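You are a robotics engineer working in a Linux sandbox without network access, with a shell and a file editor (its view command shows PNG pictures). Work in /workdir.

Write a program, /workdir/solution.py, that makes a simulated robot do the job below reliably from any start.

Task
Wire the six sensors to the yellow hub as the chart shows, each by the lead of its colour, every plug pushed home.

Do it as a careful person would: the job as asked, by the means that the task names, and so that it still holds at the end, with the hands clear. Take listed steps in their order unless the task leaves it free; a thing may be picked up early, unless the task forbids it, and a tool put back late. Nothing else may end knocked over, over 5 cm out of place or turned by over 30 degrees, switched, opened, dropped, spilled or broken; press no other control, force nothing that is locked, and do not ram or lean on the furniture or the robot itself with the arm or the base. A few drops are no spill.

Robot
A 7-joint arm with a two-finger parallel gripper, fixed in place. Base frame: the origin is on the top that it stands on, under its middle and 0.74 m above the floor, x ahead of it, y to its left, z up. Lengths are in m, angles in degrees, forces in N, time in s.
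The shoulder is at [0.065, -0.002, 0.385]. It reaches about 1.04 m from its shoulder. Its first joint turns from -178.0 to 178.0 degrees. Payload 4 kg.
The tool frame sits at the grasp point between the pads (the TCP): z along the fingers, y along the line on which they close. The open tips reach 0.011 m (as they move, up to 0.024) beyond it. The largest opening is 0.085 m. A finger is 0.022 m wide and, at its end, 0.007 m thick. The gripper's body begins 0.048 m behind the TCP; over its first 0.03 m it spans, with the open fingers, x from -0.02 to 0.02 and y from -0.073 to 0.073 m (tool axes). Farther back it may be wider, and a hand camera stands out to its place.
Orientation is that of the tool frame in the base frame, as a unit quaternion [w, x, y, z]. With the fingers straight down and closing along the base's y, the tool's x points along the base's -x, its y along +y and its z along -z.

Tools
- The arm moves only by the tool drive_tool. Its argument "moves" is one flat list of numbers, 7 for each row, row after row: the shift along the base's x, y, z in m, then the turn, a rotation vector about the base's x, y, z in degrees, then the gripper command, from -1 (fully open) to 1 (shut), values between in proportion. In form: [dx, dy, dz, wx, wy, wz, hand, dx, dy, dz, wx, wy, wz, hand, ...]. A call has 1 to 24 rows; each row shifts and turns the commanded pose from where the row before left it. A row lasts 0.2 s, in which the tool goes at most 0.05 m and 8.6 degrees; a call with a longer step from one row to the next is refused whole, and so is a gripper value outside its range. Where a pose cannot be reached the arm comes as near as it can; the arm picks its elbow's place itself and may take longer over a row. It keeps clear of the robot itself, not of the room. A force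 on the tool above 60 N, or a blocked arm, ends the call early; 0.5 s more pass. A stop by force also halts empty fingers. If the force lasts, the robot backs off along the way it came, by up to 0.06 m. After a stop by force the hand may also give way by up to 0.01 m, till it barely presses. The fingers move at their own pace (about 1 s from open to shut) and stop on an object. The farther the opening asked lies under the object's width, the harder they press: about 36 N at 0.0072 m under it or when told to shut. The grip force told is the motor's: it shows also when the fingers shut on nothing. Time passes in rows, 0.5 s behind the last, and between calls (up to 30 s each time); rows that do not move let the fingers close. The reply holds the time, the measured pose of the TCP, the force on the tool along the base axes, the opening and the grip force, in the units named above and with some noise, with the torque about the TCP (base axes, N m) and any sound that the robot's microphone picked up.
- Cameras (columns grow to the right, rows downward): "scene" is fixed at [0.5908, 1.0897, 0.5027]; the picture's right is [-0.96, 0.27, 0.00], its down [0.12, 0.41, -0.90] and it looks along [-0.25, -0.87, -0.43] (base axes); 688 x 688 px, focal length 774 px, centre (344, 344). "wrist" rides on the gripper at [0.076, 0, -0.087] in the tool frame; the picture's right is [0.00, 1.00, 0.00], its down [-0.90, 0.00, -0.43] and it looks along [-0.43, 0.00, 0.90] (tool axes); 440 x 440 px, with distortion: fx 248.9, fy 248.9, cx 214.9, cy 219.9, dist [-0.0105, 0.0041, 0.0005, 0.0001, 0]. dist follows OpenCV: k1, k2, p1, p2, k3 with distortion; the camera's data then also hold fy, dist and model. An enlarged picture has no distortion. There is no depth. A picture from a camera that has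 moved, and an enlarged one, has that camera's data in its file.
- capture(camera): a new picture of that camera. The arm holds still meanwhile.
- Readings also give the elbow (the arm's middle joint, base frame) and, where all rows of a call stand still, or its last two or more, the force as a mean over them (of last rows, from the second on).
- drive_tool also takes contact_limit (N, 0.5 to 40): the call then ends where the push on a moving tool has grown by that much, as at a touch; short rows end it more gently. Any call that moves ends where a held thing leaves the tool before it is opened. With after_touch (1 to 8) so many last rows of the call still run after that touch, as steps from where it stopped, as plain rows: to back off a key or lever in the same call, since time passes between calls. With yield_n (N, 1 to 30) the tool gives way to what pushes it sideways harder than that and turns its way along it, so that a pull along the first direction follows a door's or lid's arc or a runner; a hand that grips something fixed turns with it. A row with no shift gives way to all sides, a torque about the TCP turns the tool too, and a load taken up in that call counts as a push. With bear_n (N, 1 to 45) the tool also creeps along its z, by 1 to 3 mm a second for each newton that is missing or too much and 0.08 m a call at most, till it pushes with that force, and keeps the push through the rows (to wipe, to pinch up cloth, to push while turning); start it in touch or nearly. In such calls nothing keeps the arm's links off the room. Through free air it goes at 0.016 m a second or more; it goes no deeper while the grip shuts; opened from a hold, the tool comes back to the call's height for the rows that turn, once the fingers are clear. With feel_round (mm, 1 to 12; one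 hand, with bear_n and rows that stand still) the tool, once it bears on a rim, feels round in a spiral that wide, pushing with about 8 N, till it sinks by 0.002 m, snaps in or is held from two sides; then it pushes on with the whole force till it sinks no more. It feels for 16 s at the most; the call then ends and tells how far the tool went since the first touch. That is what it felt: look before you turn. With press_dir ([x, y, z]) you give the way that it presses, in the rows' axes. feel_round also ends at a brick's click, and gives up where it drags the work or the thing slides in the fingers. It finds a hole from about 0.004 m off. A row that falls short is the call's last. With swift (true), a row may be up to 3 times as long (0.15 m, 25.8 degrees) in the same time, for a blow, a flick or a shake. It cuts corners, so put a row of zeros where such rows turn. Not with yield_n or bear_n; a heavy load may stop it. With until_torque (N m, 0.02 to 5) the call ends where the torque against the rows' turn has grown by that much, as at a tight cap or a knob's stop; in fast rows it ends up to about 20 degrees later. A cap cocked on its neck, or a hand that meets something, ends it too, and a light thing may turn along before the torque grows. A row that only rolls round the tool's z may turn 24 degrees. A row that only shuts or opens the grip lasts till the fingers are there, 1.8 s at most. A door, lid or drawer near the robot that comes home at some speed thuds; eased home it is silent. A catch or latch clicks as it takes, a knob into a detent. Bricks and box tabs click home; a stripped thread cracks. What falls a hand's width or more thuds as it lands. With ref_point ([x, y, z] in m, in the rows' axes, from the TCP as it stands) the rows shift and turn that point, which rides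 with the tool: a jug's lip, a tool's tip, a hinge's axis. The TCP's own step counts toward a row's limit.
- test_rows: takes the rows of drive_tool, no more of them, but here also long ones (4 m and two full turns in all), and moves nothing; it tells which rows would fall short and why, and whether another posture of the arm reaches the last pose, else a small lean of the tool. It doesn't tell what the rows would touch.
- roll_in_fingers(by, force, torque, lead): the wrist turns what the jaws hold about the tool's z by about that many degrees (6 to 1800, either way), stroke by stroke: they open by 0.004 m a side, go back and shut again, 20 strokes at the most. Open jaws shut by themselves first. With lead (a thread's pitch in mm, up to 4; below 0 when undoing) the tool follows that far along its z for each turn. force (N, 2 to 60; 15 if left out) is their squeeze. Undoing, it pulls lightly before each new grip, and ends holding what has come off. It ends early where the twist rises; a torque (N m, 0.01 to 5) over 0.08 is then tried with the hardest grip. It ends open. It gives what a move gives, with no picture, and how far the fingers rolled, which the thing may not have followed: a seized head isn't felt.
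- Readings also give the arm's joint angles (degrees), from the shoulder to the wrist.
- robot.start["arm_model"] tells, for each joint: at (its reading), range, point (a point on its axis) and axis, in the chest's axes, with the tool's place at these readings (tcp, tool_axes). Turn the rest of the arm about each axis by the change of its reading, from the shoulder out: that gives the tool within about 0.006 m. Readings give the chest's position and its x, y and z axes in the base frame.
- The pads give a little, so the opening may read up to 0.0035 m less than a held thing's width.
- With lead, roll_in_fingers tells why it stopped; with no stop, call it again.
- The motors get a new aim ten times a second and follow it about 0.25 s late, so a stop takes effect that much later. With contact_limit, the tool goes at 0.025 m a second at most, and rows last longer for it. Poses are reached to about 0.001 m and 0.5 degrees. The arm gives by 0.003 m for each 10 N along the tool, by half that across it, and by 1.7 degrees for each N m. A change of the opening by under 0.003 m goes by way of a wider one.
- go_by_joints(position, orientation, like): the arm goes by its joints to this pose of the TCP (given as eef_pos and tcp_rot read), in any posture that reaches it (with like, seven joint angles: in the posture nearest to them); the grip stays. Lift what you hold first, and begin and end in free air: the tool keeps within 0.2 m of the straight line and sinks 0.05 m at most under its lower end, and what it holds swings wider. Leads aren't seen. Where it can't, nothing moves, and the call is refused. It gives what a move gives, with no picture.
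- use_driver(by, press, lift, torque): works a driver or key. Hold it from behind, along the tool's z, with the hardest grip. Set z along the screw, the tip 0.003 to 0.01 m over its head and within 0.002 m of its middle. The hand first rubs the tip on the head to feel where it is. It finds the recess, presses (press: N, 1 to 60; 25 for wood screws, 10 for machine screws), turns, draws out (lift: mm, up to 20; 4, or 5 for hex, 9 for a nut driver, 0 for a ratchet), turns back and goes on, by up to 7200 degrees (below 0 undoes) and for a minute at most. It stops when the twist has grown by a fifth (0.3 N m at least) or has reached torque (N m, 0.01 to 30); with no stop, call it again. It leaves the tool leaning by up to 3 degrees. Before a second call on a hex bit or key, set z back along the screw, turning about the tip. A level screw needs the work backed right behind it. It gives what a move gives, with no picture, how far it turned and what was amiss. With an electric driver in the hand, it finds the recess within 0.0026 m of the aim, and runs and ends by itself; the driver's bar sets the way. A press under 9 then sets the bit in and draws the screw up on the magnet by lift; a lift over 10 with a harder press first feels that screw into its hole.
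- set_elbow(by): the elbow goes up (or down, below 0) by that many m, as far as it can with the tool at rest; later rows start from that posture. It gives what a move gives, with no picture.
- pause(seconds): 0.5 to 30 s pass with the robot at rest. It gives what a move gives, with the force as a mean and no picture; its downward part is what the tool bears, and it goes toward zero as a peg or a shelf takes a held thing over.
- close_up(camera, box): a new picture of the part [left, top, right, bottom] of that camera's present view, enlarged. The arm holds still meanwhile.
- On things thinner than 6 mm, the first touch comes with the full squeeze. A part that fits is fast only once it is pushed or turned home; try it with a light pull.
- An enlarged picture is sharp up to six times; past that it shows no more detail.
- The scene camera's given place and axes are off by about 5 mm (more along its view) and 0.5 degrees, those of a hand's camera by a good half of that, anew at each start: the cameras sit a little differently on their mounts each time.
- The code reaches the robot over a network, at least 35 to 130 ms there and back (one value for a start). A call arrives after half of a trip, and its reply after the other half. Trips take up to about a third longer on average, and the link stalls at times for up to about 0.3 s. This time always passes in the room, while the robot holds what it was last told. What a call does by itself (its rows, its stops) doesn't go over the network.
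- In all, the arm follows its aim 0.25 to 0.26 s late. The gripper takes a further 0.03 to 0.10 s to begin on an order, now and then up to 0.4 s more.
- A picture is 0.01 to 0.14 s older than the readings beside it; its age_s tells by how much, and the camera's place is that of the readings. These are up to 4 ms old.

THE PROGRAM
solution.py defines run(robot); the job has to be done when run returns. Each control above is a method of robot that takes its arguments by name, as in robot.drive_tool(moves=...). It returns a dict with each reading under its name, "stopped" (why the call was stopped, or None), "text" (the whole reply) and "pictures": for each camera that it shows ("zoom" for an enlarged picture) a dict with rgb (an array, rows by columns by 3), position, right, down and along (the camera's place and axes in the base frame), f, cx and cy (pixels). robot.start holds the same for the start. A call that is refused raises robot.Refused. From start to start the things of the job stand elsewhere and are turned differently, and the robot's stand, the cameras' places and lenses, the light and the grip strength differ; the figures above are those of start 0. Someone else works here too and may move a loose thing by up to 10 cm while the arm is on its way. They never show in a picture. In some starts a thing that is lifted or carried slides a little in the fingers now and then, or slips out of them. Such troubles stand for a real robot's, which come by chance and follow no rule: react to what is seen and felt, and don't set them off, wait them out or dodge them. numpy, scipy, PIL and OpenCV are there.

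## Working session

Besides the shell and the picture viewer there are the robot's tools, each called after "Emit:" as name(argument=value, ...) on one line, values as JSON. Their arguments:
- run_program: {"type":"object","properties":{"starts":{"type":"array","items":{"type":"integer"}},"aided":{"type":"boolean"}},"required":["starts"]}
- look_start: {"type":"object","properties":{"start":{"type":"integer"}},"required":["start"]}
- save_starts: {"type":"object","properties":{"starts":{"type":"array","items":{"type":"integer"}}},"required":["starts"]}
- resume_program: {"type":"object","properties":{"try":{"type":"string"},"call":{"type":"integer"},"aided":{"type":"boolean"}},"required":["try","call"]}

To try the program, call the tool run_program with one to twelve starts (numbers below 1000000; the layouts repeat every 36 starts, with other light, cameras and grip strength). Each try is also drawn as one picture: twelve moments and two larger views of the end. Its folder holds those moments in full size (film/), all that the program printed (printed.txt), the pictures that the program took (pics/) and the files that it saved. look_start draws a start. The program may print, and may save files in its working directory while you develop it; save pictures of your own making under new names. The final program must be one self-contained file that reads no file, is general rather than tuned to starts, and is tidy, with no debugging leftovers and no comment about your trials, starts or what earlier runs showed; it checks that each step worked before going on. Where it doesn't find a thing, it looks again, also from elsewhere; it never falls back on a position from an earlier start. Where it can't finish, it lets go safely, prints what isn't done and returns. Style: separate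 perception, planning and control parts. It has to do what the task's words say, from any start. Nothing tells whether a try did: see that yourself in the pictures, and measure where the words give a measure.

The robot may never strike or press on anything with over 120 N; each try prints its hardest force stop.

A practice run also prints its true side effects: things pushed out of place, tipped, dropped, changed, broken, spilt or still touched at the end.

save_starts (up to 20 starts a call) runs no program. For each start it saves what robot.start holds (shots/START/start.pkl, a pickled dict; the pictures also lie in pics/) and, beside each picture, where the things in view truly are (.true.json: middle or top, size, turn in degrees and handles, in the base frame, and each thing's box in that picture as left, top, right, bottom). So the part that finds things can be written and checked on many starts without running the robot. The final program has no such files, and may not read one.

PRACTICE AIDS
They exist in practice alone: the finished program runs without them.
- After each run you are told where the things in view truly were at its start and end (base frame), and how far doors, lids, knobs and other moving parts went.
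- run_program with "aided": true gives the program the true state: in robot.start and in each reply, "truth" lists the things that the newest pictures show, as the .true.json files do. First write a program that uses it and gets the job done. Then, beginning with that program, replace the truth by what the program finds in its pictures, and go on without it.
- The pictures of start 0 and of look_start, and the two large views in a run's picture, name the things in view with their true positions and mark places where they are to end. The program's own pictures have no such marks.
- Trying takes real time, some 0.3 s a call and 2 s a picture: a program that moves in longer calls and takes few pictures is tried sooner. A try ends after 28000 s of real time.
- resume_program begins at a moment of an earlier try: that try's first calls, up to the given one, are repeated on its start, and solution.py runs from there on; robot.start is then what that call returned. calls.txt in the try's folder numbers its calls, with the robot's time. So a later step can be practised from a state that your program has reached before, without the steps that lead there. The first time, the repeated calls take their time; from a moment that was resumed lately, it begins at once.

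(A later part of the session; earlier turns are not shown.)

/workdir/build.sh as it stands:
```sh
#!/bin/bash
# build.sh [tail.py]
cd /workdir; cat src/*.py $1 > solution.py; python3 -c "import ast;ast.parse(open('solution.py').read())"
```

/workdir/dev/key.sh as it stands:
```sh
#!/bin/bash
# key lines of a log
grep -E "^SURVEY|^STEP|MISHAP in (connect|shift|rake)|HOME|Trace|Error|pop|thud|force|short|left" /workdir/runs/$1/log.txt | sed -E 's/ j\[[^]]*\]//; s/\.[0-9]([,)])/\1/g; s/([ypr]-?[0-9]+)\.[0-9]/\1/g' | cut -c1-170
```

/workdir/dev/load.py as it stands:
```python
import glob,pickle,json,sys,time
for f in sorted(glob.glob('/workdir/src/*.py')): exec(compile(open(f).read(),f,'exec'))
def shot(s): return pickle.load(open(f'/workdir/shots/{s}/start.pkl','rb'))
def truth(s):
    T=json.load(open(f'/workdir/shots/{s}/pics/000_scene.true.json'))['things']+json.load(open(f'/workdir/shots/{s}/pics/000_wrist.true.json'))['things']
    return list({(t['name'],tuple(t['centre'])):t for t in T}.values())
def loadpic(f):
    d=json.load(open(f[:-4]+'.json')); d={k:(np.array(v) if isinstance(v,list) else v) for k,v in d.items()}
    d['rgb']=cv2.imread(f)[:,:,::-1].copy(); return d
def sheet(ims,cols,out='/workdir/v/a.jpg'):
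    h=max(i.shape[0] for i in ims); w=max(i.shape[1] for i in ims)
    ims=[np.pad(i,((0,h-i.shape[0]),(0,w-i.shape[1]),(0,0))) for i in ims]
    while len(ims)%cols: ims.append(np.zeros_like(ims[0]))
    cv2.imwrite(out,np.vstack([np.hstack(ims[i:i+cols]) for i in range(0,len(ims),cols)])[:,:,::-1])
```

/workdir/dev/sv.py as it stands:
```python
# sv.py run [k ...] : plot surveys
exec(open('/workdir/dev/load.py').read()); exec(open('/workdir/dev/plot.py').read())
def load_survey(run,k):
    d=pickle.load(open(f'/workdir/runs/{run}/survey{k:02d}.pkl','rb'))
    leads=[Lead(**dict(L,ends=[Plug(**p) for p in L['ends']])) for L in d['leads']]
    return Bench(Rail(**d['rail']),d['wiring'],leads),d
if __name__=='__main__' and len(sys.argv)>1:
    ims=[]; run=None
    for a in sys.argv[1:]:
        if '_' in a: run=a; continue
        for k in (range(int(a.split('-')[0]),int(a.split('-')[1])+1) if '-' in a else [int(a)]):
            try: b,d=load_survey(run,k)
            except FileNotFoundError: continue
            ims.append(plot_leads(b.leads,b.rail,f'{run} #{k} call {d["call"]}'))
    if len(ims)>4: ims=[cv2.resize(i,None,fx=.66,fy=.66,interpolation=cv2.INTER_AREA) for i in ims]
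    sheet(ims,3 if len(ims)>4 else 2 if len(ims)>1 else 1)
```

Emit:
run_program(starts=[0,3,18,29,34,7])

```text
start 0: the program ran to its end; ended at 1282 s after 1006 calls; force stops 0; side effects: none; picture: runs/010_start0/film.png
truly, at the start (base frame, m): yellow lead middle [0.361, 0.24, 0.003]; yellow plug middle [0.493, 0.395, 0.008], turned 139.0 degrees; yellow plug middle [0.23, 0.084, 0.008], turned 145.0 degrees; green lead middle [0.368, 0.428, 0.003]; green plug middle [0.507, 0.577, 0.008], turned 132.0 degrees; green plug middle [0.209, 0.302, 0.008], turned 112.0 degrees; purple lead middle [0.535, 0.299, 0.003]; purple plug middle [0.685, 0.437, 0.008], turned 122.0 degrees; purple plug middle [0.382, 0.162, 0.008], turned 124.0 degrees; orange lead middle [0.309, 0.326, 0.003]; orange plug middle [0.463, 0.46, 0.008], turned 128.0 degrees; orange plug middle [0.152, 0.194, 0.008], turned 127.0 degrees; blue lead middle [0.353, 0.103, 0.003]; blue plug middle [0.502, 0.242, 0.008], turned 123.0 degrees; blue plug middle [0.205, -0.039, 0.008], turned 127.0 degrees; red lead middle [0.304, 0.173, 0.004]
truly, at the end (base frame, m): yellow lead middle [0.513, 0.321, 0.043]; yellow plug middle [0.629, 0.354, 0.045], turned -134.0 degrees; yellow plug middle [0.448, 0.173, 0.045], turned -135.0 degrees; green lead middle [0.473, 0.348, 0.024]; green plug middle [0.59, 0.315, 0.045], turned -46.0 degrees; green plug middle [0.501, 0.227, 0.045], turned -163.0 degrees; purple lead middle [0.405, 0.26, 0.019]; purple plug middle [0.551, 0.276, 0.045], turned -84.0 degrees; purple plug middle [0.394, 0.119, 0.045], turned 50.0 degrees; orange lead middle [0.378, 0.288, 0.021]; orange plug middle [0.474, 0.2, 0.044], turned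 -37.0 degrees; orange plug middle [0.212, 0.241, 0.008], turned 123.0 degrees; blue lead middle [0.302, 0.095, 0.015]; blue plug middle [0.367, 0.093, 0.046], turned 125.0 degrees; blue plug middle [0.169, -0.022, 0.008], turned 132.0 degrees; red lead middle [0.267, 0.118, 0.03]
yellow lead: the fingers do not hold what they should; looking again
Stopped, as too many steps have failed.  Not done: orange lead to sensor D, blue lead to sensor E.
surveys 30 calls 1006 real 1540

start 3: the program ran to its end; ended at 488 s after 391 calls; force stops 0; side effects: none; picture: runs/010_start3/film.png
truly, at the start (base frame, m): yellow lead middle [0.506, 0.247, 0.003]; yellow plug middle [0.71, 0.256, 0.008], turned 88.0 degrees; yellow plug middle [0.301, 0.242, 0.008], turned 88.0 degrees; green lead middle [0.488, 0.392, 0.003]; green plug middle [0.691, 0.414, 0.008], turned 93.0 degrees; green plug middle [0.284, 0.372, 0.008], turned 92.0 degrees; purple lead middle [0.552, 0.3, 0.003]; purple plug middle [0.757, 0.3, 0.008], turned 86.0 degrees; purple plug middle [0.348, 0.304, 0.008], turned 86.0 degrees; orange lead middle [0.334, 0.427, 0.003]; orange plug middle [0.539, 0.42, 0.008], turned 84.0 degrees; orange plug middle [0.13, 0.436, 0.008], turned 84.0 degrees; blue lead middle [0.333, 0.26, 0.003]; blue plug middle [0.538, 0.258, 0.008], turned 85.0 degrees; blue plug middle [0.129, 0.264, 0.008], turned 85.0 degrees; red lead middle [0.458, 0.324, 0.003]
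truly, at the end (base frame, m): yellow lead middle [0.597, 0.281, 0.042]; yellow plug middle [0.744, 0.207, 0.045], turned 12.0 degrees; yellow plug middle [0.488, 0.208, 0.045], turned -177.0 degrees; green lead middle [0.488, 0.393, 0.003]; green plug middle [0.691, 0.414, 0.008], turned 91.0 degrees; green plug middle [0.284, 0.393, 0.008], turned 78.0 degrees; purple lead middle [0.516, 0.301, 0.031]; purple plug middle [0.635, 0.206, 0.045], turned 180.0 degrees; purple plug middle [0.413, 0.206, 0.045], turned -174.0 degrees; orange lead middle [0.334, 0.427, 0.003]; orange plug middle [0.539, 0.42, 0.008], turned 84.0 degrees; orange plug middle [0.13, 0.436, 0.008], turned 84.0 degrees; blue lead middle [0.352, 0.284, 0.005]; blue plug middle [0.554, 0.275, 0.008], turned -115.0 degrees; blue plug middle [0.149, 0.266, 0.008], turned 102.0 degrees; red lead middle [0.322, 0.294, 0.03]
blue lead: the arm was stopped on its way; looking again
n w
    try: r=f(*a,**k)
           ~^^^^^^^^
  File "solution.py", line 1176, in plan_steps
    own = list(connect_steps(bench, lead))
  File "solution.py", line 1070, in connect_steps
    yield replace(step, cost=step.cost + (0 if any(lead.sockets) else trailing_cost(bench, lead, end, socket)))
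                                                                      ~~~~~~~~~~~~~^^^^^^^^^^^^^^^^^^^^^^^^^^
  File "solution.py", line 1052, in trailing_cost
    plug, other = lead.ends[end], lead.ends[1 - end]
                                  ~~~~~~~~~^^^^^^^^^
IndexError: list index out of range

surveys 11 calls 391 real 656

start 18: the program ran to its end; ended at 943 s after 736 calls; force stops 1, the hardest at 90 N; side effects: none; picture: runs/010_start18/film.png
truly, at the start (base frame, m): yellow lead middle [0.626, 0.426, 0.003]; yellow plug middle [0.831, 0.432, 0.008], turned 87.0 degrees; yellow plug middle [0.422, 0.424, 0.008], turned 88.0 degrees; green lead middle [0.539, 0.522, 0.003]; green plug middle [0.744, 0.532, 0.008], turned 89.0 degrees; green plug middle [0.335, 0.515, 0.008], turned 88.0 degrees; purple lead middle [0.638, 0.259, 0.003]; purple plug middle [0.842, 0.242, 0.008], turned 78.0 degrees; purple plug middle [0.434, 0.276, 0.008], turned 82.0 degrees; orange lead middle [0.301, 0.43, 0.003]; orange plug middle [0.503, 0.462, 0.008], turned 95.0 degrees; orange plug middle [0.098, 0.4, 0.008], turned 95.0 degrees; blue lead middle [0.302, 0.271, 0.003]; blue plug middle [0.505, 0.295, 0.008], turned 104.0 degrees; blue plug middle [0.099, 0.249, 0.008], turned 100.0 degrees; red lead middle [0.458, 0.328, 0.003]
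truly, at the end (base frame, m): yellow lead middle [0.595, 0.32, 0.035]; yellow plug middle [0.744, 0.256, 0.045], turned 2.0 degrees; yellow plug middle [0.49, 0.256, 0.045], turned -76.0 degrees; green lead middle [0.596, 0.339, 0.035]; green plug middle [0.69, 0.256, 0.044], turned -20.0 degrees; green plug middle [0.565, 0.256, 0.045], turned 12.0 degrees; purple lead middle [0.523, 0.348, 0.02]; purple plug middle [0.635, 0.256, 0.045], turned 11.0 degrees; purple plug middle [0.413, 0.256, 0.045], turned 1.0 degrees; orange lead middle [0.413, 0.352, 0.036]; orange plug middle [0.527, 0.256, 0.045], turned 125.0 degrees; orange plug middle [0.305, 0.256, 0.045], turned 44.0 degrees; blue lead middle [0.261, 0.335, 0.051]; blue plug middle [0.375, 0.258, 0.045], turned -22.0 degrees; blue plug middle [0.25, 0.256, 0.045], turned -179.0 degrees; red lead middle [0.309, 0.334, 0.032]
blue lead: the fingers do not hold what they should; looking again
All twelve plugs are home.
surveys 22 calls 736 real 1137

start 29: the program ran to its end; ended at 882 s after 691 calls; force stops 0; side effects: none; picture: runs/010_start29/film.png
truly, at the start (base frame, m): yellow lead middle [0.532, 0.384, 0.003]; yellow plug middle [0.736, 0.394, 0.008], turned 89.0 degrees; yellow plug middle [0.328, 0.376, 0.008], turned 89.0 degrees; green lead middle [0.604, 0.459, 0.003]; green plug middle [0.809, 0.465, 0.008], turned 88.0 degrees; green plug middle [0.4, 0.456, 0.008], turned 87.0 degrees; purple lead middle [0.693, 0.213, 0.003]; purple plug middle [0.897, 0.221, 0.008], turned 78.0 degrees; purple plug middle [0.489, 0.2, 0.008], turned 85.0 degrees; orange lead middle [0.434, 0.43, 0.003]; orange plug middle [0.637, 0.404, 0.008], turned 79.0 degrees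; orange plug middle [0.232, 0.458, 0.008], turned 79.0 degrees; blue lead middle [0.543, 0.289, 0.003]; blue plug middle [0.748, 0.287, 0.008], turned 85.0 degrees; blue plug middle [0.339, 0.295, 0.008], turned 85.0 degrees; red lead middle [0.357, 0.235, 0.003]
truly, at the end (base frame, m): yellow lead middle [0.667, 0.292, 0.027]; yellow plug middle [0.795, 0.206, 0.045], turned -1.0 degrees; yellow plug middle [0.539, 0.206, 0.044], turned 86.0 degrees; green lead middle [0.642, 0.28, 0.039]; green plug middle [0.74, 0.207, 0.046], turned 4.0 degrees; green plug middle [0.615, 0.206, 0.045], turned -61.0 degrees; purple lead middle [0.571, 0.299, 0.021]; purple plug middle [0.685, 0.206, 0.045], turned -179.0 degrees; purple plug middle [0.463, 0.206, 0.045], turned -56.0 degrees; orange lead middle [0.466, 0.3, 0.025]; orange plug middle [0.577, 0.206, 0.045], turned -131.0 degrees; orange plug middle [0.355, 0.206, 0.045], turned 122.0 degrees; blue lead middle [0.363, 0.311, 0.021]; blue plug middle [0.425, 0.206, 0.044], turned -115.0 degrees; blue plug middle [0.3, 0.206, 0.044], turned 95.0 degrees; red lead middle [0.374, 0.29, 0.018]
green lead: the plug did not go into its socket; looking again
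All twelve plugs are home.
surveys 18 calls 691 real 1097

start 34: the program ran to its end; ended at 1049 s after 844 calls; force stops 0; side effects: none; picture: runs/010_start34/film.png
truly, at the start (base frame, m): yellow lead middle [0.635, 0.267, 0.003]; yellow plug middle [0.84, 0.268, 0.008], turned 86.0 degrees; yellow plug middle [0.431, 0.27, 0.008], turned 86.0 degrees; green lead middle [0.668, 0.357, 0.003]; green plug middle [0.873, 0.352, 0.008], turned 85.0 degrees; green plug middle [0.464, 0.365, 0.008], turned 84.0 degrees; purple lead middle [0.518, 0.15, 0.003]; purple plug middle [0.722, 0.167, 0.008], turned 87.0 degrees; purple plug middle [0.314, 0.132, 0.008], turned 87.0 degrees; orange lead middle [0.407, 0.337, 0.003]; orange plug middle [0.61, 0.317, 0.008], turned 80.0 degrees; orange plug middle [0.203, 0.359, 0.008], turned 81.0 degrees; blue lead middle [0.426, 0.111, 0.003]; blue plug middle [0.631, 0.112, 0.008], turned 74.0 degrees; blue plug middle [0.222, 0.115, 0.008], turned 77.0 degrees; red lead middle [0.34, 0.174, 0.005]
truly, at the end (base frame, m): yellow lead middle [0.658, 0.188, 0.025]; yellow plug middle [0.794, 0.106, 0.044], turned -7.0 degrees; yellow plug middle [0.54, 0.106, 0.044], turned 152.0 degrees; green lead middle [0.65, 0.192, 0.03]; green plug middle [0.74, 0.106, 0.045], turned -79.0 degrees; green plug middle [0.615, 0.106, 0.046], turned -71.0 degrees; purple lead middle [0.562, 0.198, 0.02]; purple plug middle [0.684, 0.108, 0.045], turned -134.0 degrees; purple plug middle [0.463, 0.106, 0.045], turned 177.0 degrees; orange lead middle [0.464, 0.201, 0.029]; orange plug middle [0.577, 0.106, 0.045], turned -24.0 degrees; orange plug middle [0.355, 0.106, 0.045], turned 45.0 degrees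; blue lead middle [0.358, 0.212, 0.021]; blue plug middle [0.425, 0.106, 0.045], turned -178.0 degrees; blue plug middle [0.3, 0.107, 0.044], turned 33.0 degrees; red lead middle [0.373, 0.196, 0.031]
yellow lead: the plug did not go into its socket; looking again
blue lead: there is no room to grip the plug; looking again
All twelve plugs are home.
surveys 23 calls 844 real 1370

start 7: the program ran to its end; ended at 840 s after 669 calls; force stops 0; side effects: none; picture: runs/010_start7/film.png
truly, at the start (base frame, m): yellow lead middle [0.642, 0.428, 0.003]; yellow plug middle [0.847, 0.425, 0.008], turned 85.0 degrees; yellow plug middle [0.438, 0.433, 0.008], turned 85.0 degrees; green lead middle [0.583, 0.48, 0.003]; green plug middle [0.787, 0.474, 0.008], turned 85.0 degrees; green plug middle [0.378, 0.488, 0.008], turned 84.0 degrees; purple lead middle [0.524, 0.387, 0.003]; purple plug middle [0.724, 0.345, 0.008], turned 84.0 degrees; purple plug middle [0.325, 0.428, 0.008], turned 89.0 degrees; orange lead middle [0.449, 0.457, 0.003]; orange plug middle [0.654, 0.46, 0.008], turned 87.0 degrees; orange plug middle [0.245, 0.457, 0.008], turned 87.0 degrees; blue lead middle [0.393, 0.311, 0.003]; blue plug middle [0.598, 0.298, 0.008], turned 82.0 degrees; blue plug middle [0.189, 0.326, 0.008], turned 82.0 degrees; red lead middle [0.421, 0.38, 0.004]
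truly, at the end (base frame, m): yellow lead middle [0.657, 0.338, 0.027]; yellow plug middle [0.795, 0.256, 0.046], turned 179.0 degrees; yellow plug middle [0.539, 0.256, 0.045], turned 174.0 degrees; green lead middle [0.64, 0.336, 0.033]; green plug middle [0.74, 0.256, 0.045], turned 5.0 degrees; green plug middle [0.615, 0.256, 0.045], turned -1.0 degrees; purple lead middle [0.572, 0.348, 0.02]; purple plug middle [0.685, 0.256, 0.045], turned -59.0 degrees; purple plug middle [0.463, 0.256, 0.045], turned 3.0 degrees; orange lead middle [0.454, 0.348, 0.025]; orange plug middle [0.577, 0.256, 0.045], turned 178.0 degrees; orange plug middle [0.355, 0.256, 0.044], turned 67.0 degrees; blue lead middle [0.361, 0.361, 0.022]; blue plug middle [0.425, 0.256, 0.045], turned 179.0 degrees; blue plug middle [0.3, 0.256, 0.045], turned 31.0 degrees; red lead middle [0.372, 0.34, 0.02]
All twelve plugs are home.
surveys 17 calls 669 real 1117
```

```bash
cd /workdir
dev/key.sh 010_start0; python3 dev/sv.py 010_start0 1-15; cp v/a.jpg v/b.jpg;  python3 dev/sv.py 010_start0 16-30
```

```text
SURVEY 1 call 32 undone 12 
STEP rake blue plug(97,26,8) grip (59,23,29) y90 p0 r0 rad2.5 o0 ->  (59,85,29) y90 p0 r0 cost 7.6
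  #44 t55 drive n7 {'contact_limit': 4} (59,23,28) y89 p0 r0 F[-0.1 -0.7  2.7] w0.3  stopped in row 7: the force on the tool changed by as much as was asked; the commande
SURVEY 2 call 61 undone 12 
STEP connect purple plug(-26,83,7) grip (-27,87,27) y11 p0 r-13 rad7.5 o27 -> 5 (-57,24,65) y90 p-0 r0 cost 5.8
  HOME 5
SURVEY 3 call 97 undone 11 5:-0.2
STEP connect purple plug(244,75,7) grip (244,75,24) y-22 p0 r0 rad7.5 o27 -> C (165,24,62) y-90 p-0 r0 cost -2.6
  HOME C
SURVEY 4 call 139 undone 10 C:-0.5 5:0.1
STEP connect yellow plug(198,139,7) grip (198,139,24) y5 p0 r0 rad7.5 o27 -> A (275,24,62) y-90 p-0 r0 cost 5.4
  HOME A
SURVEY 5 call 179 undone 9 A:-0.4 C:-0.7 5:-0.5
STEP shift yellow plug(-47,129,7) grip (177,128,26) y-5 p0 r0 rad2.5 o17 ->  (296,116,26) y-5 p0 r0 cost 2.6
SURVEY 6 call 210 undone 9 A:-0.0 C:-0.5 5:-0.3
STEP shift yellow plug(152,148,6) grip (176,154,24) y20 p0 r0 rad2.5 o12 ->  (224,141,26) y20 p0 r0 cost 0.8
SURVEY 7 call 239 undone 9 A:0.2 C:-0.5 5:-0.3
STEP shift yellow plug(124,136,7) grip (230,155,24) y26 p0 r0 rad2.5 o17 ->  (223,131,26) y-3 p0 r0 cost 1.2
SURVEY 8 call 267 undone 9 A:0.4 C:-0.5 5:-0.0
STEP shift yellow plug(198,149,2) grip (219,157,24) y18 p0 r0 rad2.5 o17 ->  (237,140,26) y18 p0 r0 cost 0.7
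SURVEY 9 call 293 undone 9 A:0.3 C:-0.5 5:-0.3
STEP shift yellow plug(128,137,7) grip (233,153,24) y24 p0 r0 rad2.5 o17 ->  (197,188,26) y24 p0 r0 cost 5.2
SURVEY 10 call 323 undone 9 A:-0.2 C:-0.5 5:-0.4
STEP shift yellow plug(166,176,5) grip (179,182,24) y24 p0 r0 rad2.5 o17 ->  (197,164,26) y24 p0 r0 cost 0.6
SURVEY 11 call 353 undone 9 A:0.3 C:-0.3 5:-0.1
STEP shift yellow plug(119,147,8) grip (216,174,24) y16 p0 r0 rad2.5 o17 ->  (293,197,26) y16 p0 r0 cost 5.5
SURVEY 12 call 381 undone 9 A:0.1 C:-0.6 5:0.0
STEP shift yellow plug(182,169,8) grip (276,192,24) y19 p0 r0 rad2.5 o17 ->  (293,174,26) y19 p0 r0 cost 2.9
SURVEY 13 call 407 undone 9 A:0.5 C:-0.5 5:-0.5
STEP shift yellow plug(206,175,13) grip (273,215,29) y18 p0 r0 rad2.5 o17 ->  (291,198,29) y18 p0 r0 cost 2.1
SURVEY 14 call 435 undone 9 A:0.3 C:-0.4 5:-0.4
STEP shift yellow plug(216,174,11) grip (281,196,26) y17 p0 r0 rad2.5 o17 ->  (299,179,26) y17 p0 r0 cost 1.0
SURVEY 15 call 466 undone 9 A:0.2 C:-0.4 5:-0.3
STEP shift yellow plug(225,171,7) grip (295,202,24) y16 p0 r0 rad2.5 o17 ->  (313,184,26) y16 p0 r0 cost 2.8
SURVEY 16 call 495 undone 9 A:0.6 C:-0.5 5:-0.2
STEP shift yellow plug(231,174,9) grip (310,209,24) y14 p0 r0 rad2.5 o17 ->  (317,185,26) y14 p0 r0 cost 3.9
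SURVEY 17 call 523 undone 9 A:0.2 C:-0.6 5:-0.6
STEP shift yellow plug(227,174,8) grip (326,70,50) y6 p-6 r-6 rad2.5 o17 ->  (246,61,28) y6 p-6 r-6 cost 5.5
  #534 t682 drive n6 {'contact_limit': 5} (248,60,35) y5 p-6 r-6 F[0.7 1.  3.5] w3.5  stopped in row 6: the force on the tool changed by as much as was asked; the command
  #537 t685 drive n3  (241,64,158) y6 p-5 r-6 F[-2.   1.1 -3. ] w17.4 pop 
SURVEY 18 call 551 undone 10 C:-0.4 5:-0.3
STEP shift yellow plug(293,10,9) grip (360,67,33) y88 p0 r-6 rad2.5 o17 ->  (362,117,28) y88 p0 r-6 cost 5.6
  MISHAP in shift the fingers do not hold what they should
SURVEY 19 call 579 undone 10 C:-0.3 5:-0.4
STEP connect blue plug(101,76,7) grip (101,76,24) y-1 p0 r0 rad7.5 o27 -> 6 (-95,24,62) y-90 p-0 r0 cost 5.7
  HOME 6
SURVEY 20 call 624 undone 9 C:-0.5 5:0.1 6:0.1
STEP shift yellow plug(294,10,7) grip (325,170,24) y156 p0 r0 rad2.5 o17 ->  (279,189,24) y156 p0 r0 cost 4.8
SURVEY 21 call 651 undone 9 C:-0.2 5:-0.2 6:-0.3
STEP connect yellow plug(183,182,13) grip (184,178,31) y21 p0 r13 rad7.5 o27 -> 3 (17,27,63) y90 p10 r0 cost 3.6
  HOME 3
SURVEY 22 call 687 undone 8 3:1.9 C:-0.4 5:-0.0 6:-0.2
STEP connect yellow plug(257,55,7) grip (257,55,24) y123 p0 r0 rad7.5 o27 -> A (275,24,62) y90 p0 r0 cost -3.0
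  HOME A
SURVEY 23 call 723 undone 7 A:0.8 3:2.0 C:-0.3 5:-0.1 6:-0.3
STEP rake blue plug(-309,61,8) grip (-222,30,32) y90 p0 r20 rad2.5 o0 ->  (-222,58,32) y90 p0 r20 cost 4.9
  #735 t932 drive n9 {'contact_limit': 4} (-221,30,23) y89 p0 r19 F[-0.1 -0.1  1.3] w0.0  stopped in row 9: the force on the tool changed by as much as was asked; the com
SURVEY 24 call 750 undone 7 A:0.6 3:1.9 C:-0.5 5:-0.2 6:-0.4
STEP connect green plug(-50,273,7) grip (-50,273,24) y-15 p0 r0 rad7.5 o27 -> 1 (95,24,62) y90 p0 r0 cost 5.4
  HOME 1
SURVEY 25 call 797 undone 6 A:0.5 3:1.7 1:-0.4 C:-0.6 5:-0.2 6:-0.4
STEP connect green plug(357,264,7) grip (354,264,26) y13 p-21 r0 rad7.5 o27 -> B (220,27,64) y-90 p-21 r0 cost -0.6
  HOME B
SURVEY 26 call 836 undone 5 A:0.7 3:2.0 B:-0.4 1:0.0 C:-0.3 5:-0.0 6:-0.1
STEP rake blue plug(-308,67,8) grip (-203,28,32) y90 p0 r20 rad2.5 o0 ->  (-203,58,32) y90 p0 r20 cost 6.3
  #846 t1077 drive n8 {'contact_limit': 4} (-202,27,23) y89 p0 r20 F[-0.4 -0.4  0.8] w0.0  stopped in row 8: the force on the tool changed by as much as was asked; the co
SURVEY 27 call 861 undone 5 A:0.3 3:1.7 B:-0.6 1:-0.6 C:-0.5 5:-0.4 6:-0.4
STEP connect red plug(-159,106,7) grip (-157,106,26) y13 p15 r0 rad7.5 o27 -> F (-263,26,60) y90 p15 r36 cost 7.0
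  HOME F
SURVEY 28 call 900 undone 4 A:1.0 3:2.1 B:-0.2 1:-0.2 C:0.0 5:-0.3 6:-0.4 F:0.4
STEP connect red plug(31,172,7) grip (31,172,24) y-3 p0 r0 rad7.5 o27 -> 4 (-19,24,62) y-90 p-0 r0 cost -2.6
  HOME 4
SURVEY 29 call 943 undone 3 A:0.3 3:1.6 B:-0.8 1:-0.4 C:-0.5 5:-0.4 6:-0.6 F:0.1 4:0.1
STEP connect orange plug(223,209,7) grip (223,209,24) y-2 p0 r0 rad7.5 o27 -> 2 (57,24,62) y-90 p-0 r0 cost 6.6
  HOME 2
SURVEY 30 call 990 undone 2 A:0.2 3:1.7 B:-0.7 1:-0.3 C:-0.6 5:0.0 2:0.9 6:-0.2 F:0.3 4:0.2
STEP shift orange plug(-197,247,7) grip (1,175,28) y-41 p0 r0 rad2.5 o17 ->  (92,96,28) y-41 p0 r0 cost 0.6
```

View /workdir/runs/010_start7/film.png

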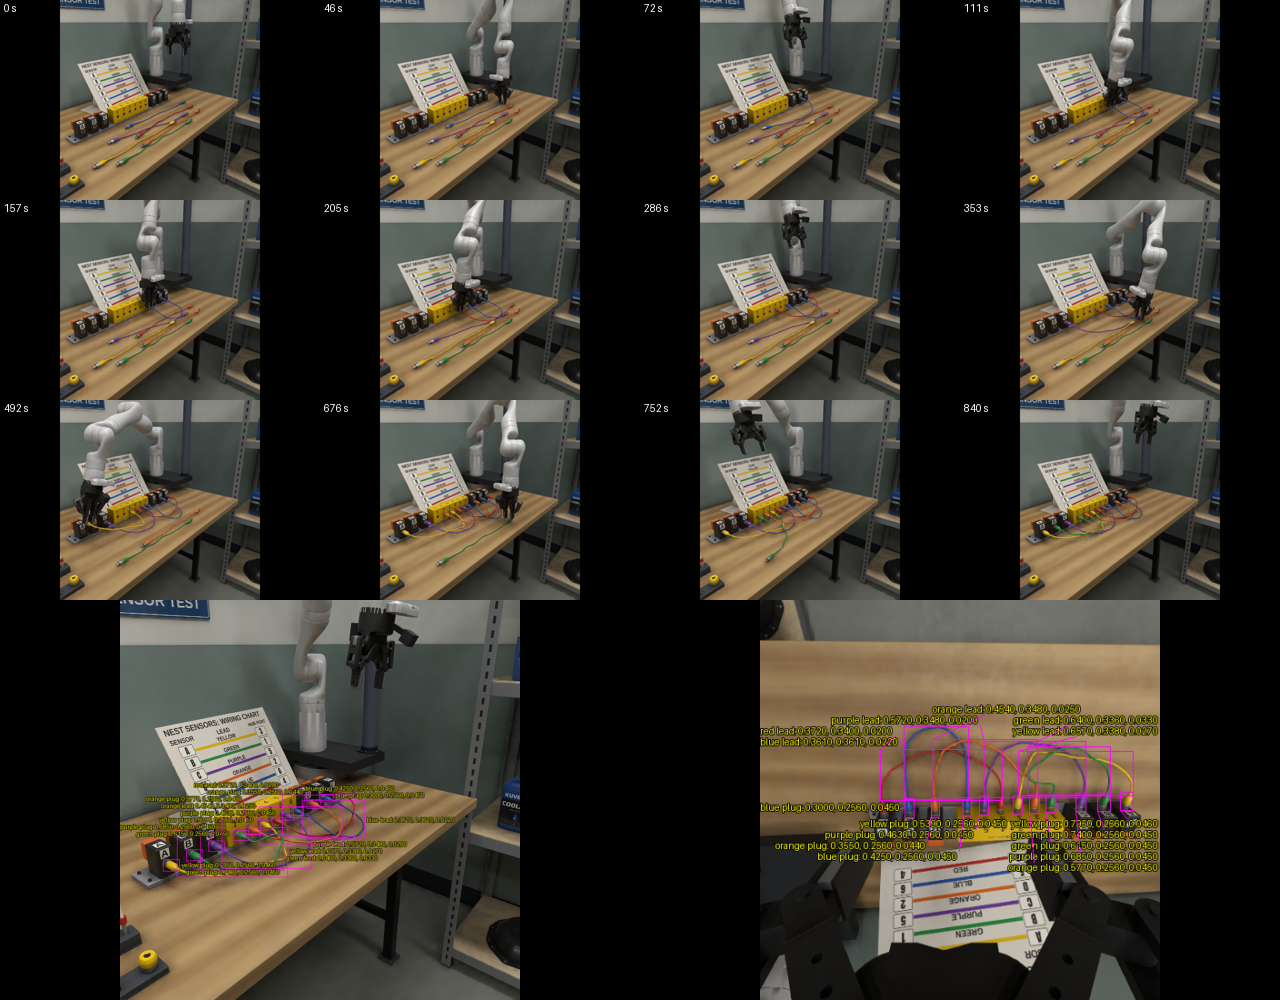

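View /workdir/v/a.jpg

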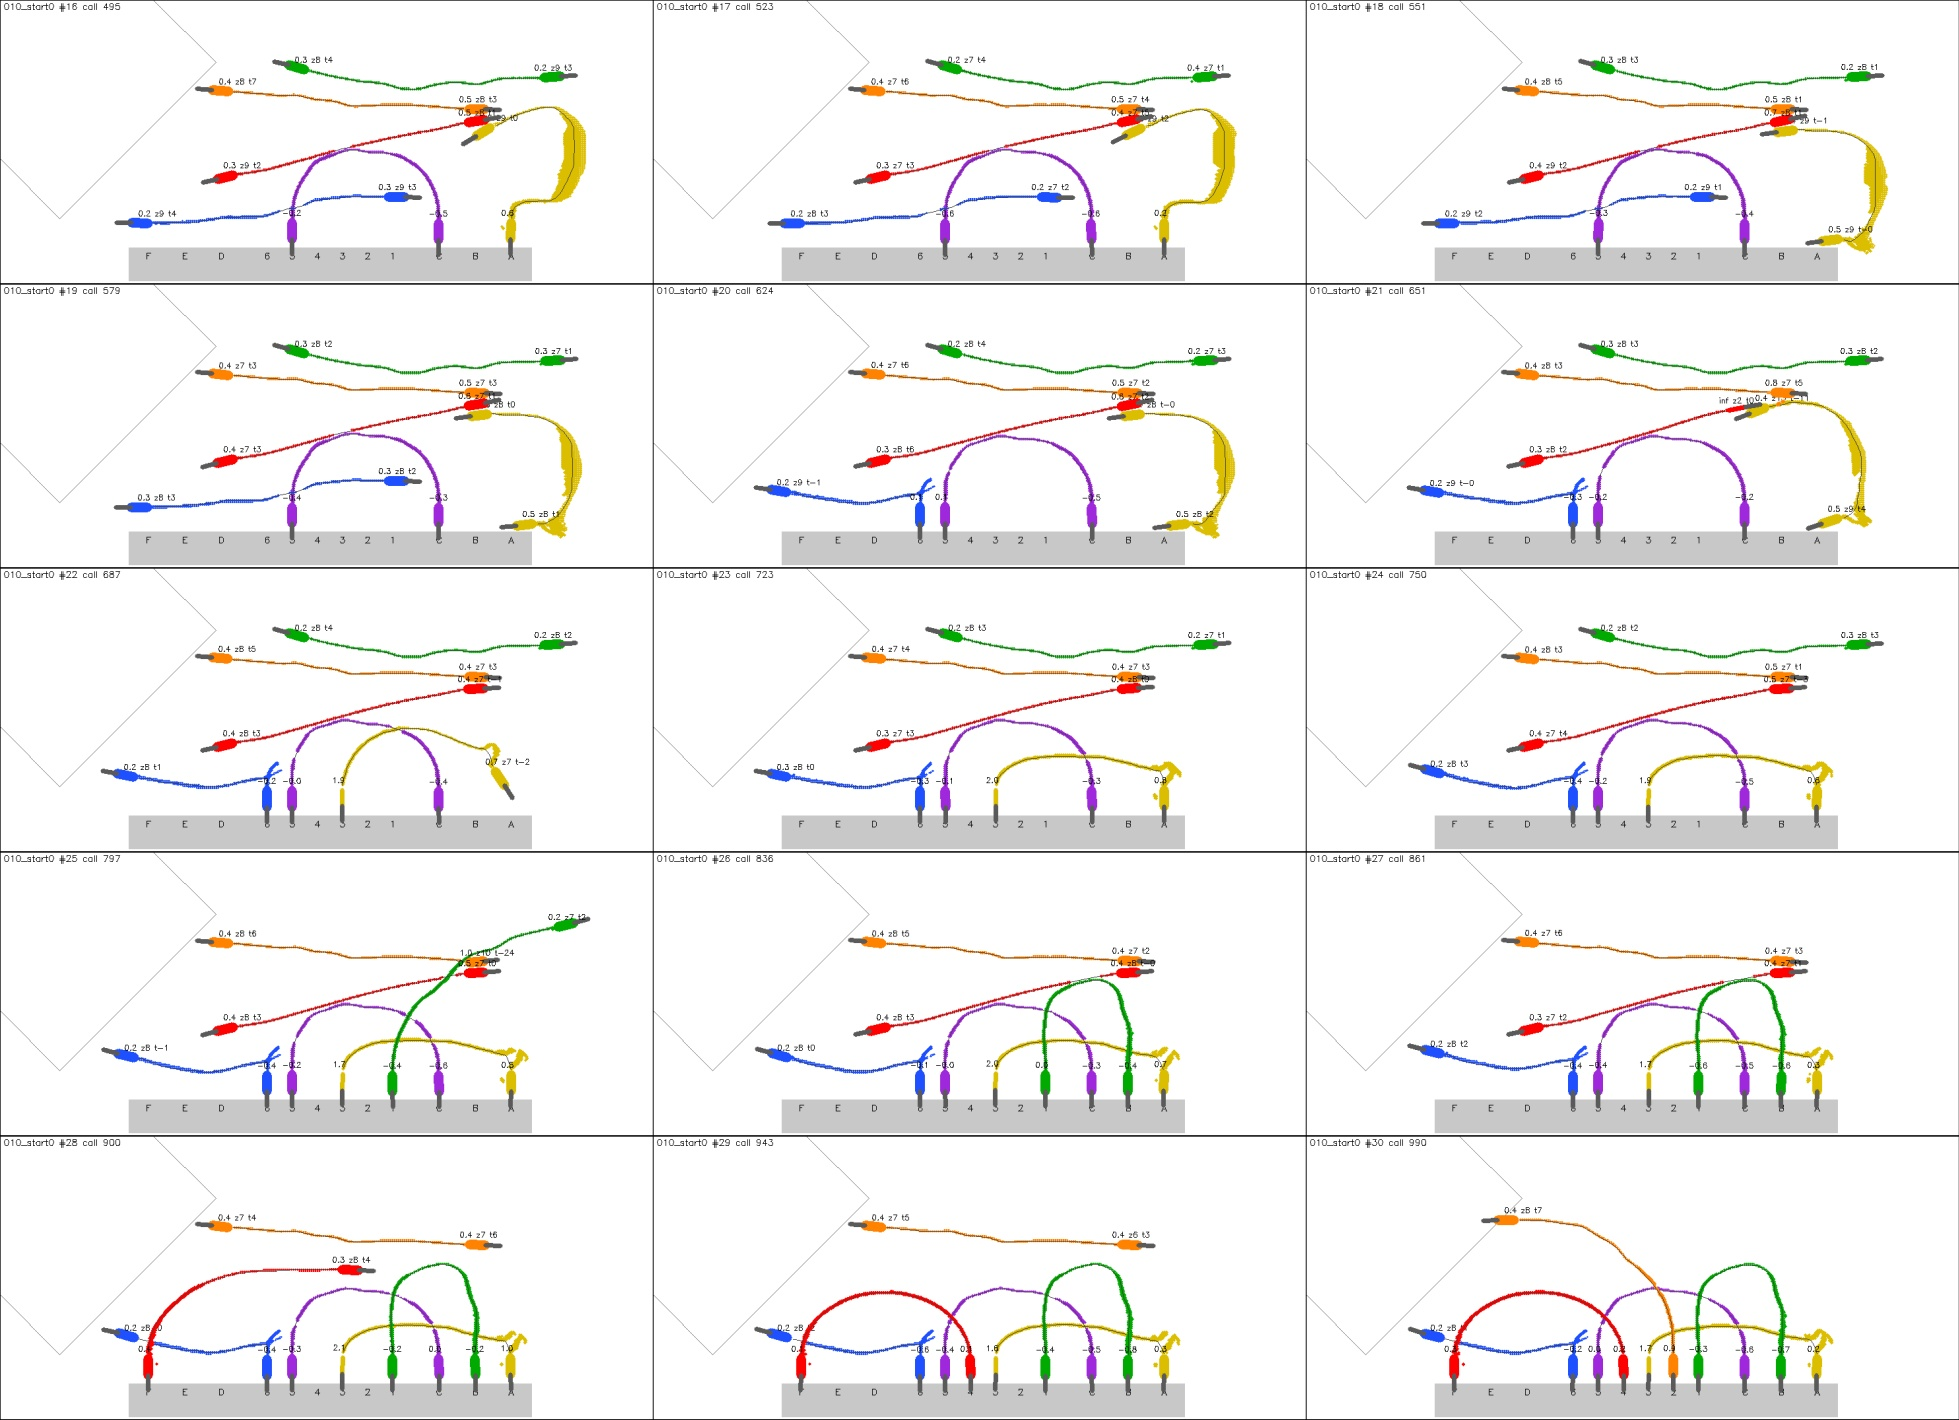

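```bash
cd /workdir && sed -i 's/^grep -E.*/grep -E "^SURVEY|^STEP|MISHAP in (connect|shift|rake)|Trace|Error|pop|thud|stopped" \/workdir\/runs\/$1\/log.txt | grep -v "as was asked" | sed -E '"'"'s\/ j\\[[^]]*\\]\/\/; s\/\\.[0-9]([,)])\/\\1\/g; s\/([ypr]-?[0-9]+)\\.[0-9]\/\\1\/g; s\/ undone ([0-9]+).*\/ u\\1\/; s\/SURVEY \/S\/; s\/ call \/ c\/; s\/STEP \/\/'"'"' | awk '"'"'\/^S[0-9]\/{printf "%s ",$0; next}{print}'"'"' | cut -c1-200/' dev/key.sh; for s in 3 18; do echo == $s; dev/key.sh 010_start$s; done; python3 dev/sv.py 010_start3 1-11 010_start18 4-13
```

```text
== 3
S1 c29 u12 connect purple plug(-114,113,7) grip (-114,108,27) y-1 p0 r13 rad7.5 o27 -> 5 (-57,24,65) y90 p0 r0 cost 5.8
S2 c65 u11 connect purple plug(257,117,7) grip (256,117,25) y174 p8 r0 rad7.5 o27 -> C (165,25,63) y90 p8 r0 cost -2.6
S3 c102 u10 connect yellow plug(230,65,7) grip (230,65,24) y-176 p0 r0 rad7.5 o27 -> A (273,24,62) y90 p0 r-4 cost 8.0
S4 c142 u9 shift yellow plug(-42,53,12) grip (-3,52,25) y-0 p0 r-6 rad2.5 o12 ->  (65,92,25) y-0 p0 r-6 cost 0.7
S5 c170 u9 shift yellow plug(21,85,8) grip (96,105,24) y19 p0 r0 rad2.5 o17 ->  (84,127,26) y19 p0 r0 cost 1.5
S6 c197 u9 connect yellow plug(11,99,7) grip (11,99,24) y23 p0 r0 rad7.5 o27 -> 3 (19,24,62) y90 p0 r0 cost -3.0
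S7 c250 u8 connect red plug(-208,137,7) grip (-208,137,24) y-0 p0 r0 rad7.5 o27 -> F (-272,24,61) y90 p0 r8 cost 6.3
S8 c286 u7 shift red plug(26,165,7) grip (-12,168,24) y173 p0 r0 rad2.5 o17 ->  (-92,168,26) y173 p0 r0 cost 0.9
S9 c316 u7 connect red plug(-53,164,7) grip (-53,164,24) y174 p0 r0 rad7.5 o27 -> 4 (-19,24,62) y90 p0 r0 cost -3.0
S10 c363 u6 connect blue plug(59,75,7) grip (59,75,24) y-173 p0 r0 rad7.5 o22 -> 6 (-95,24,62) y90 p0 r0 cost 5.9
  #377 t477 drive n21  (-38,60,122) y133 p1 r-0 F[ 0.1  0.9 -0.4] w0.0 thud stopped in row 15: the held thing left the tool; the commanded pose is now the measured one
  MISHAP in carry the arm was stopped on its way
  MISHAP in connect the arm was stopped on its way
S11 c391 u7 Traceback (most recent clast):
IndexError: list index out of range
== 18
S1 c29 u12 shift blue plug(26,54,8) grip (26,60,27) y-174 p0 r18 rad7.5 o27 ->  (26,140,29) y-174 p0 r18 cost 5.9
S2 c57 u12 shift blue plug(15,134,8) grip (9,133,24) y-171 p0 r0 rad2.5 o17 ->  (-11,145,24) y-171 p0 r0 cost 5.3
  MISHAP in shift the fingers do not hold what they should
S3 c80 u12 connect blue plug(34,137,7) grip (34,137,24) y-168 p0 r0 rad7.5 o27 -> 6 (-95,24,62) y90 p0 r0 cost 5.1
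S4 c115 u11 shift blue plug(-367,7,8) grip (-336,36,25) y39 p6 r-6 rad2.5 o17 ->  (-336,116,25) y39 p6 r-6 cost 0.4
S5 c142 u11 connect blue plug(-366,87,7) grip (-366,87,24) y40 p0 r0 rad7.5 o27 -> E (-220,24,62) y90 p0 r0 cost -3.0
S6 c178 u10 connect purple plug(-27,35,7) grip (-26,41,27) y-2 p0 r-18 rad7.5 o27 -> 5 (-57,24,66) y90 p0 r0 cost 7.2
S7 c218 u9 rake purple plug(252,35,8) grip (214,32,29) y90 p0 r0 rad2.5 o0 ->  (214,88,29) y90 p0 r0 cost 1.1
S8 c243 u9 connect purple plug(254,94,7) grip (253,94,25) y170 p8 r0 rad7.5 o27 -> C (165,25,63) y90 p8 r0 cost -2.6
S9 c280 u8 connect red plug(-206,102,7) grip (-205,102,25) y-4 p8 r0 rad7.5 o27 -> F (-275,25,63) y90 p8 r0 cost 2.0
  #303 t392 drive n7  (-249,39,180) y90 p6 r1 F[1.7 2.3 1.8] w72.5  stopped in row 3: the force on the tool passed its limit at 90 N (the readings are from after the stop); the commanded pose is now t
S10 c314 u8 connect blue plug(-219,27,43) grip (-219,27,60) y89 p0 r0 rad7.5 o27 -> E (-220,22,61) y90 p-6 r0 cost -5.0
S11 c345 u7 shift red plug(39,130,8) grip (-180,140,26) y-165 p0 r0 rad2.5 o17 ->  (-296,110,26) y-165 p0 r0 cost 0.6
S12 c376 u7 connect red plug(-77,135,7) grip (-77,135,24) y153 p0 r0 rad7.5 o27 -> 4 (-19,24,62) y90 p0 r0 cost -3.0
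S13 c411 u6 connect yellow plug(-38,183,7) grip (-38,183,24) y0 p0 r0 rad7.5 o27 -> 3 (19,24,62) y90 p0 r0 cost 3.8
S14 c463 u5 shift yellow plug(315,190,7) grip (50,127,35) y47 p0 r-6 rad2.5 o17 ->  (-4,69,28) y47 p0 r-6 cost 1.5
S15 c491 u5 connect yellow plug(246,189,7) grip (244,188,26) y-168 p15 r0 rad7.5 o27 -> A (269,26,63) y90 p15 r-16 cost -1.7
S16 c527 u4 connect orange plug(23,220,7) grip (23,220,24) y-171 p0 r0 rad7.5 o27 -> 2 (57,24,62) y90 p0 r0 cost 3.4
S17 c561 u3 connect orange plug(-245,172,7) grip (-245,172,24) y1 p0 r0 rad7.5 o27 -> D (-165,24,62) y90 p0 r0 cost -3.0
S18 c597 u2 shift green plug(-126,275,8) grip (-126,275,24) y1 p0 r0 rad7.5 o27 ->  (-126,250,26) y1 p0 r0 cost 7.0
S19 c625 u2 connect green plug(-126,250,7) grip (-126,250,24) y1 p0 r0 rad7.5 o27 -> 1 (95,24,62) y90 p0 r0 cost 7.1
S20 c661 u1 shift green plug(303,306,8) grip (134,185,29) y-122 p0 r0 rad2.5 o17 ->  (70,84,29) y-122 p0 r0 cost 2.0
S21 c691 u1 connect green plug(229,277,7) grip (226,275,26) y39 p-21 r0 rad7.5 o27 -> B (217,27,64) y-90 p-21 r8 cost -0.5
S22 c736 u0 
```

View /workdir/v/a.jpg

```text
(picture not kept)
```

```bash
cd /workdir && sed -n '/^SURVEY 9 /,/^SURVEY 10 /p' runs/010_start18/log.txt | cut -c1-260; ls runs/010_start18/pics | head -5; ls runs/010_start18/pics | wc -l; ls runs/010_start18/film; du -sh runs/010_start18; df -h . | tail -1
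```

```text
SURVEY 9 call 280 undone 8 C:-0.1 5:-0.2 E:-1.5 6:-1.0
STEP connect red plug(-206.5,102.8,7.5) grip (-205.6,102.7,25.9) y-4.5 p8.0 r0.0 rad7.5 o27 -> F (-275.0,25.4,63.4) y90.0 p8.0 r0.0 cost 2.0
  alt connect red plug(181.6,119.3,7.5) grip (181.6,119.3,24.6) y-175.8 p0.0 r0.0 rad7.5 o27 -> 4 (-19.0,24.4,62.1) y90.0 p0.0 r0.0 cost 4.7
  alt connect orange plug(23.5,220.2,7.5) grip (23.5,220.2,24.6) y-170.8 p0.0 r0.0 rad7.5 o27 -> 2 (57.0,24.4,62.1) y90.0 p0.0 r0.0 cost 5.0
  #281 t364 drive n15  (-193.5,151.4,145.2) y-4.4 p8.3 r-0.2 F[-0.7 -0.4 -1.1] w27.2 j[65, 41, 14, 101, -23, 44, -40]  
  #282 close_up
  #283 t366 drive n7  (-195.1,102.0,75.5) y-4.4 p8.3 r-0.2 F[-0.2 -0.   0.6] w27.2 j[58, 47, 9, 110, -27, 30, -31]  
  #284 close_up
  REFIND (-206.5,102.8,7.5)->(-208.1,102.1,7.1) dir 176->176 tilt 0.0->-3.8 fit 0.25
  TAKE (-206.0,101.9,26.6) y-3.6 p15.0 r0.0 o27
  #285 t367 drive n2  (-197.1,102.2,50.8) y-3.2 p15.2 r-0.3 F[ 0.3 -0.4  0.8] w27.2 j[53, 52, 5, 106, -29, 35, -26]  
  #286 t368 drive n1 {'contact_limit': 6} (-199.5,100.6,50.8) y-3.8 p15.2 r0.3 F[-0.5 -0.5 -0.1] w27.2 j[52, 52, 5, 107, -30, 33, -25]  
  #287 t370 drive n5 {'contact_limit': 6} (-206.0,102.2,29.3) y-3.7 p14.7 r-0.1 F[-0.1 -0.3  0.8] w27.2 j[52, 54, 4, 107, -31, 30, -25]  
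  #288 t371 drive n1 {'contact_limit': 6} (-205.4,101.4,26.6) y-3.7 p15.1 r-0.2 F[ 0.3  0.9 -0.2] w27.2 j[52, 55, 4, 107, -31, 30, -25]  
  #289 t371 drive n1 {'contact_limit': 6} (-205.8,102.2,26.5) y-3.7 p15.1 r-0.2 F[ 0.1  0.1 -0.8] w27.2 j[52, 55, 4, 106, -31, 30, -25]  
  #290 t373 drive n1  (-206.6,101.6,26.6) y-3.8 p15.2 r0.3 F[ 0.4  0.  -0.1] w15.3 j[51, 55, 3, 107, -31, 30, -24]  
  CARRY
  #291 t374 drive n4  (-198.5,102.4,55.4) y-3.6 p15.2 r0.3 F[-0.7  0.9 -1.1] w15.3 j[52, 51, 5, 106, -29, 34, -26]  
  #292 t379 drive n20  (-272.2,48.8,118.8) y90.1 p14.8 r0.0 F[ 6.1  0.4 -3.5] w15.9 j[67, 40, -2, 116, 11, 37, 10]  
  #293 t381 drive n7  (-277.0,49.3,63.9) y90.2 p14.9 r0.2 F[0.4 0.  0. ] w15.9 j[68, 48, -1, 117, 12, 29, 8]  
  #294 close_up
  HOLD was mid[ 3.6  0.  18.8] tip[-30.2   0.   28. ] tilt15.2 fit0.25 | found mid[ 4.   0.6 18.6] tip[-29.8   0.6  27.9] tilt15.3 fit0.35 | used mid[ 3.6  0.  18.8] tip[-30.2   0.   28. ] tilt15.2 fit0.25
  PUSH home (-275.0,25.9,64.1) y90.0 p15.2 r0.0
  #295 t382 drive n2  (-276.4,41.0,64.0) y90.2 p14.8 r0.2 F[0.1 0.6 0.2] w15.4 j[68, 47, -1, 118, 12, 28, 8]  
  #296 t383 drive n1 {'contact_limit': 6} (-275.1,40.5,63.7) y90.2 p15.4 r0.1 F[ 0.3  0.6 -0.8] w15.4 j[68, 47, -1, 118, 12, 29, 8]  
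  #297 t385 drive n6  (-274.5,29.3,64.1) y90.1 p14.6 r0.1 F[-1.6  6.4 -0.5] w15.4 j[67, 47, 0, 120, 13, 26, 9]  
  #298 t387 drive n8  (-274.4,22.9,64.9) y90.1 p13.4 r0.2 F[-5.6 19.9 -1.1] w15.4 j[67, 46, 0, 122, 13, 23, 9] snap 
  #299 t388 drive n3  (-274.3,23.7,63.7) y89.7 p15.3 r0.4 F[-1.9 -1.1  0.1] w15.4 j[67, 47, 0, 121, 13, 26, 9]  
  #300 t389 drive n1  (-273.4,25.2,63.9) y89.8 p15.1 r-0.2 F[-0.1  0.3 -0.1] w22.3 j[68, 47, 0, 121, 13, 26, 8]  
  HOME F
  WITHDRAW
  #301 t390 drive n3  (-273.7,36.3,103.6) y89.8 p15.0 r-0.2 F[ 3.6  1.3 -2.2] w21.9 j[67, 41, -2, 119, 12, 33, 9]  
  #302 t391 drive n2  (-268.6,38.8,150.4) y89.7 p14.3 r-0.1 F[ 14.5   6.  -24.4] w21.9 j[65, 34, -3, 118, 11, 41, 11]  
  #303 t392 drive n7  (-249.2,39.5,180.2) y90.2 p6.8 r1.1 F[1.7 2.3 1.8] w72.5 j[58, 28, -5, 121, 7, 37, 21]  stopped in row 3: the force on the tool passed its limit at 90 N (the readings are from after the stop); the commanded pose is now the measured one
  #304 close_up
  #305 close_up
  #306 t396 drive n10  (112.5,36.3,351.9) y89.7 p-19.1 r2.8 F[ 0.3 -0.1  0.4] w85.4 j[11, 38, -12, 65, -11, 72, 71]  
  #307 close_up
  #308 close_up
  #309 t398 drive n4  (97.9,163.0,352.3) y89.9 p1.1 r0.3 F[ 0.2  0.  -0.2] w85.4 j[37, 54, -3, 30, 3, 96, 50]  
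  #310 close_up
  #311 close_up
  #312 t400 drive n7  (-145.6,195.0,378.5) y90.0 p5.1 r-4.1 F[-0.1  0.9  0.6] w85.4 j[59, 30, -4, 70, 8, 81, 24]  
  #313 close_up
  #314 close_up
SURVEY 10 call 314 undone 8 C:0.2 5:-0.1 E:3.6 6:1.6 F:0.3
000_scene.json
000_scene.png
000_wrist.json
000_wrist.png
004_wrist.json
480
00_0s.png
01_42s.png
02_66s.png
03_116s.png
04_157s.png
05_229s.png
06_285s.png
07_400s.png
08_497s.png
09_695s.png
10_815s.png
11_943s.png
60M	runs/010_start18
/dev/vda        252G  2.1G   80G   3% /
```

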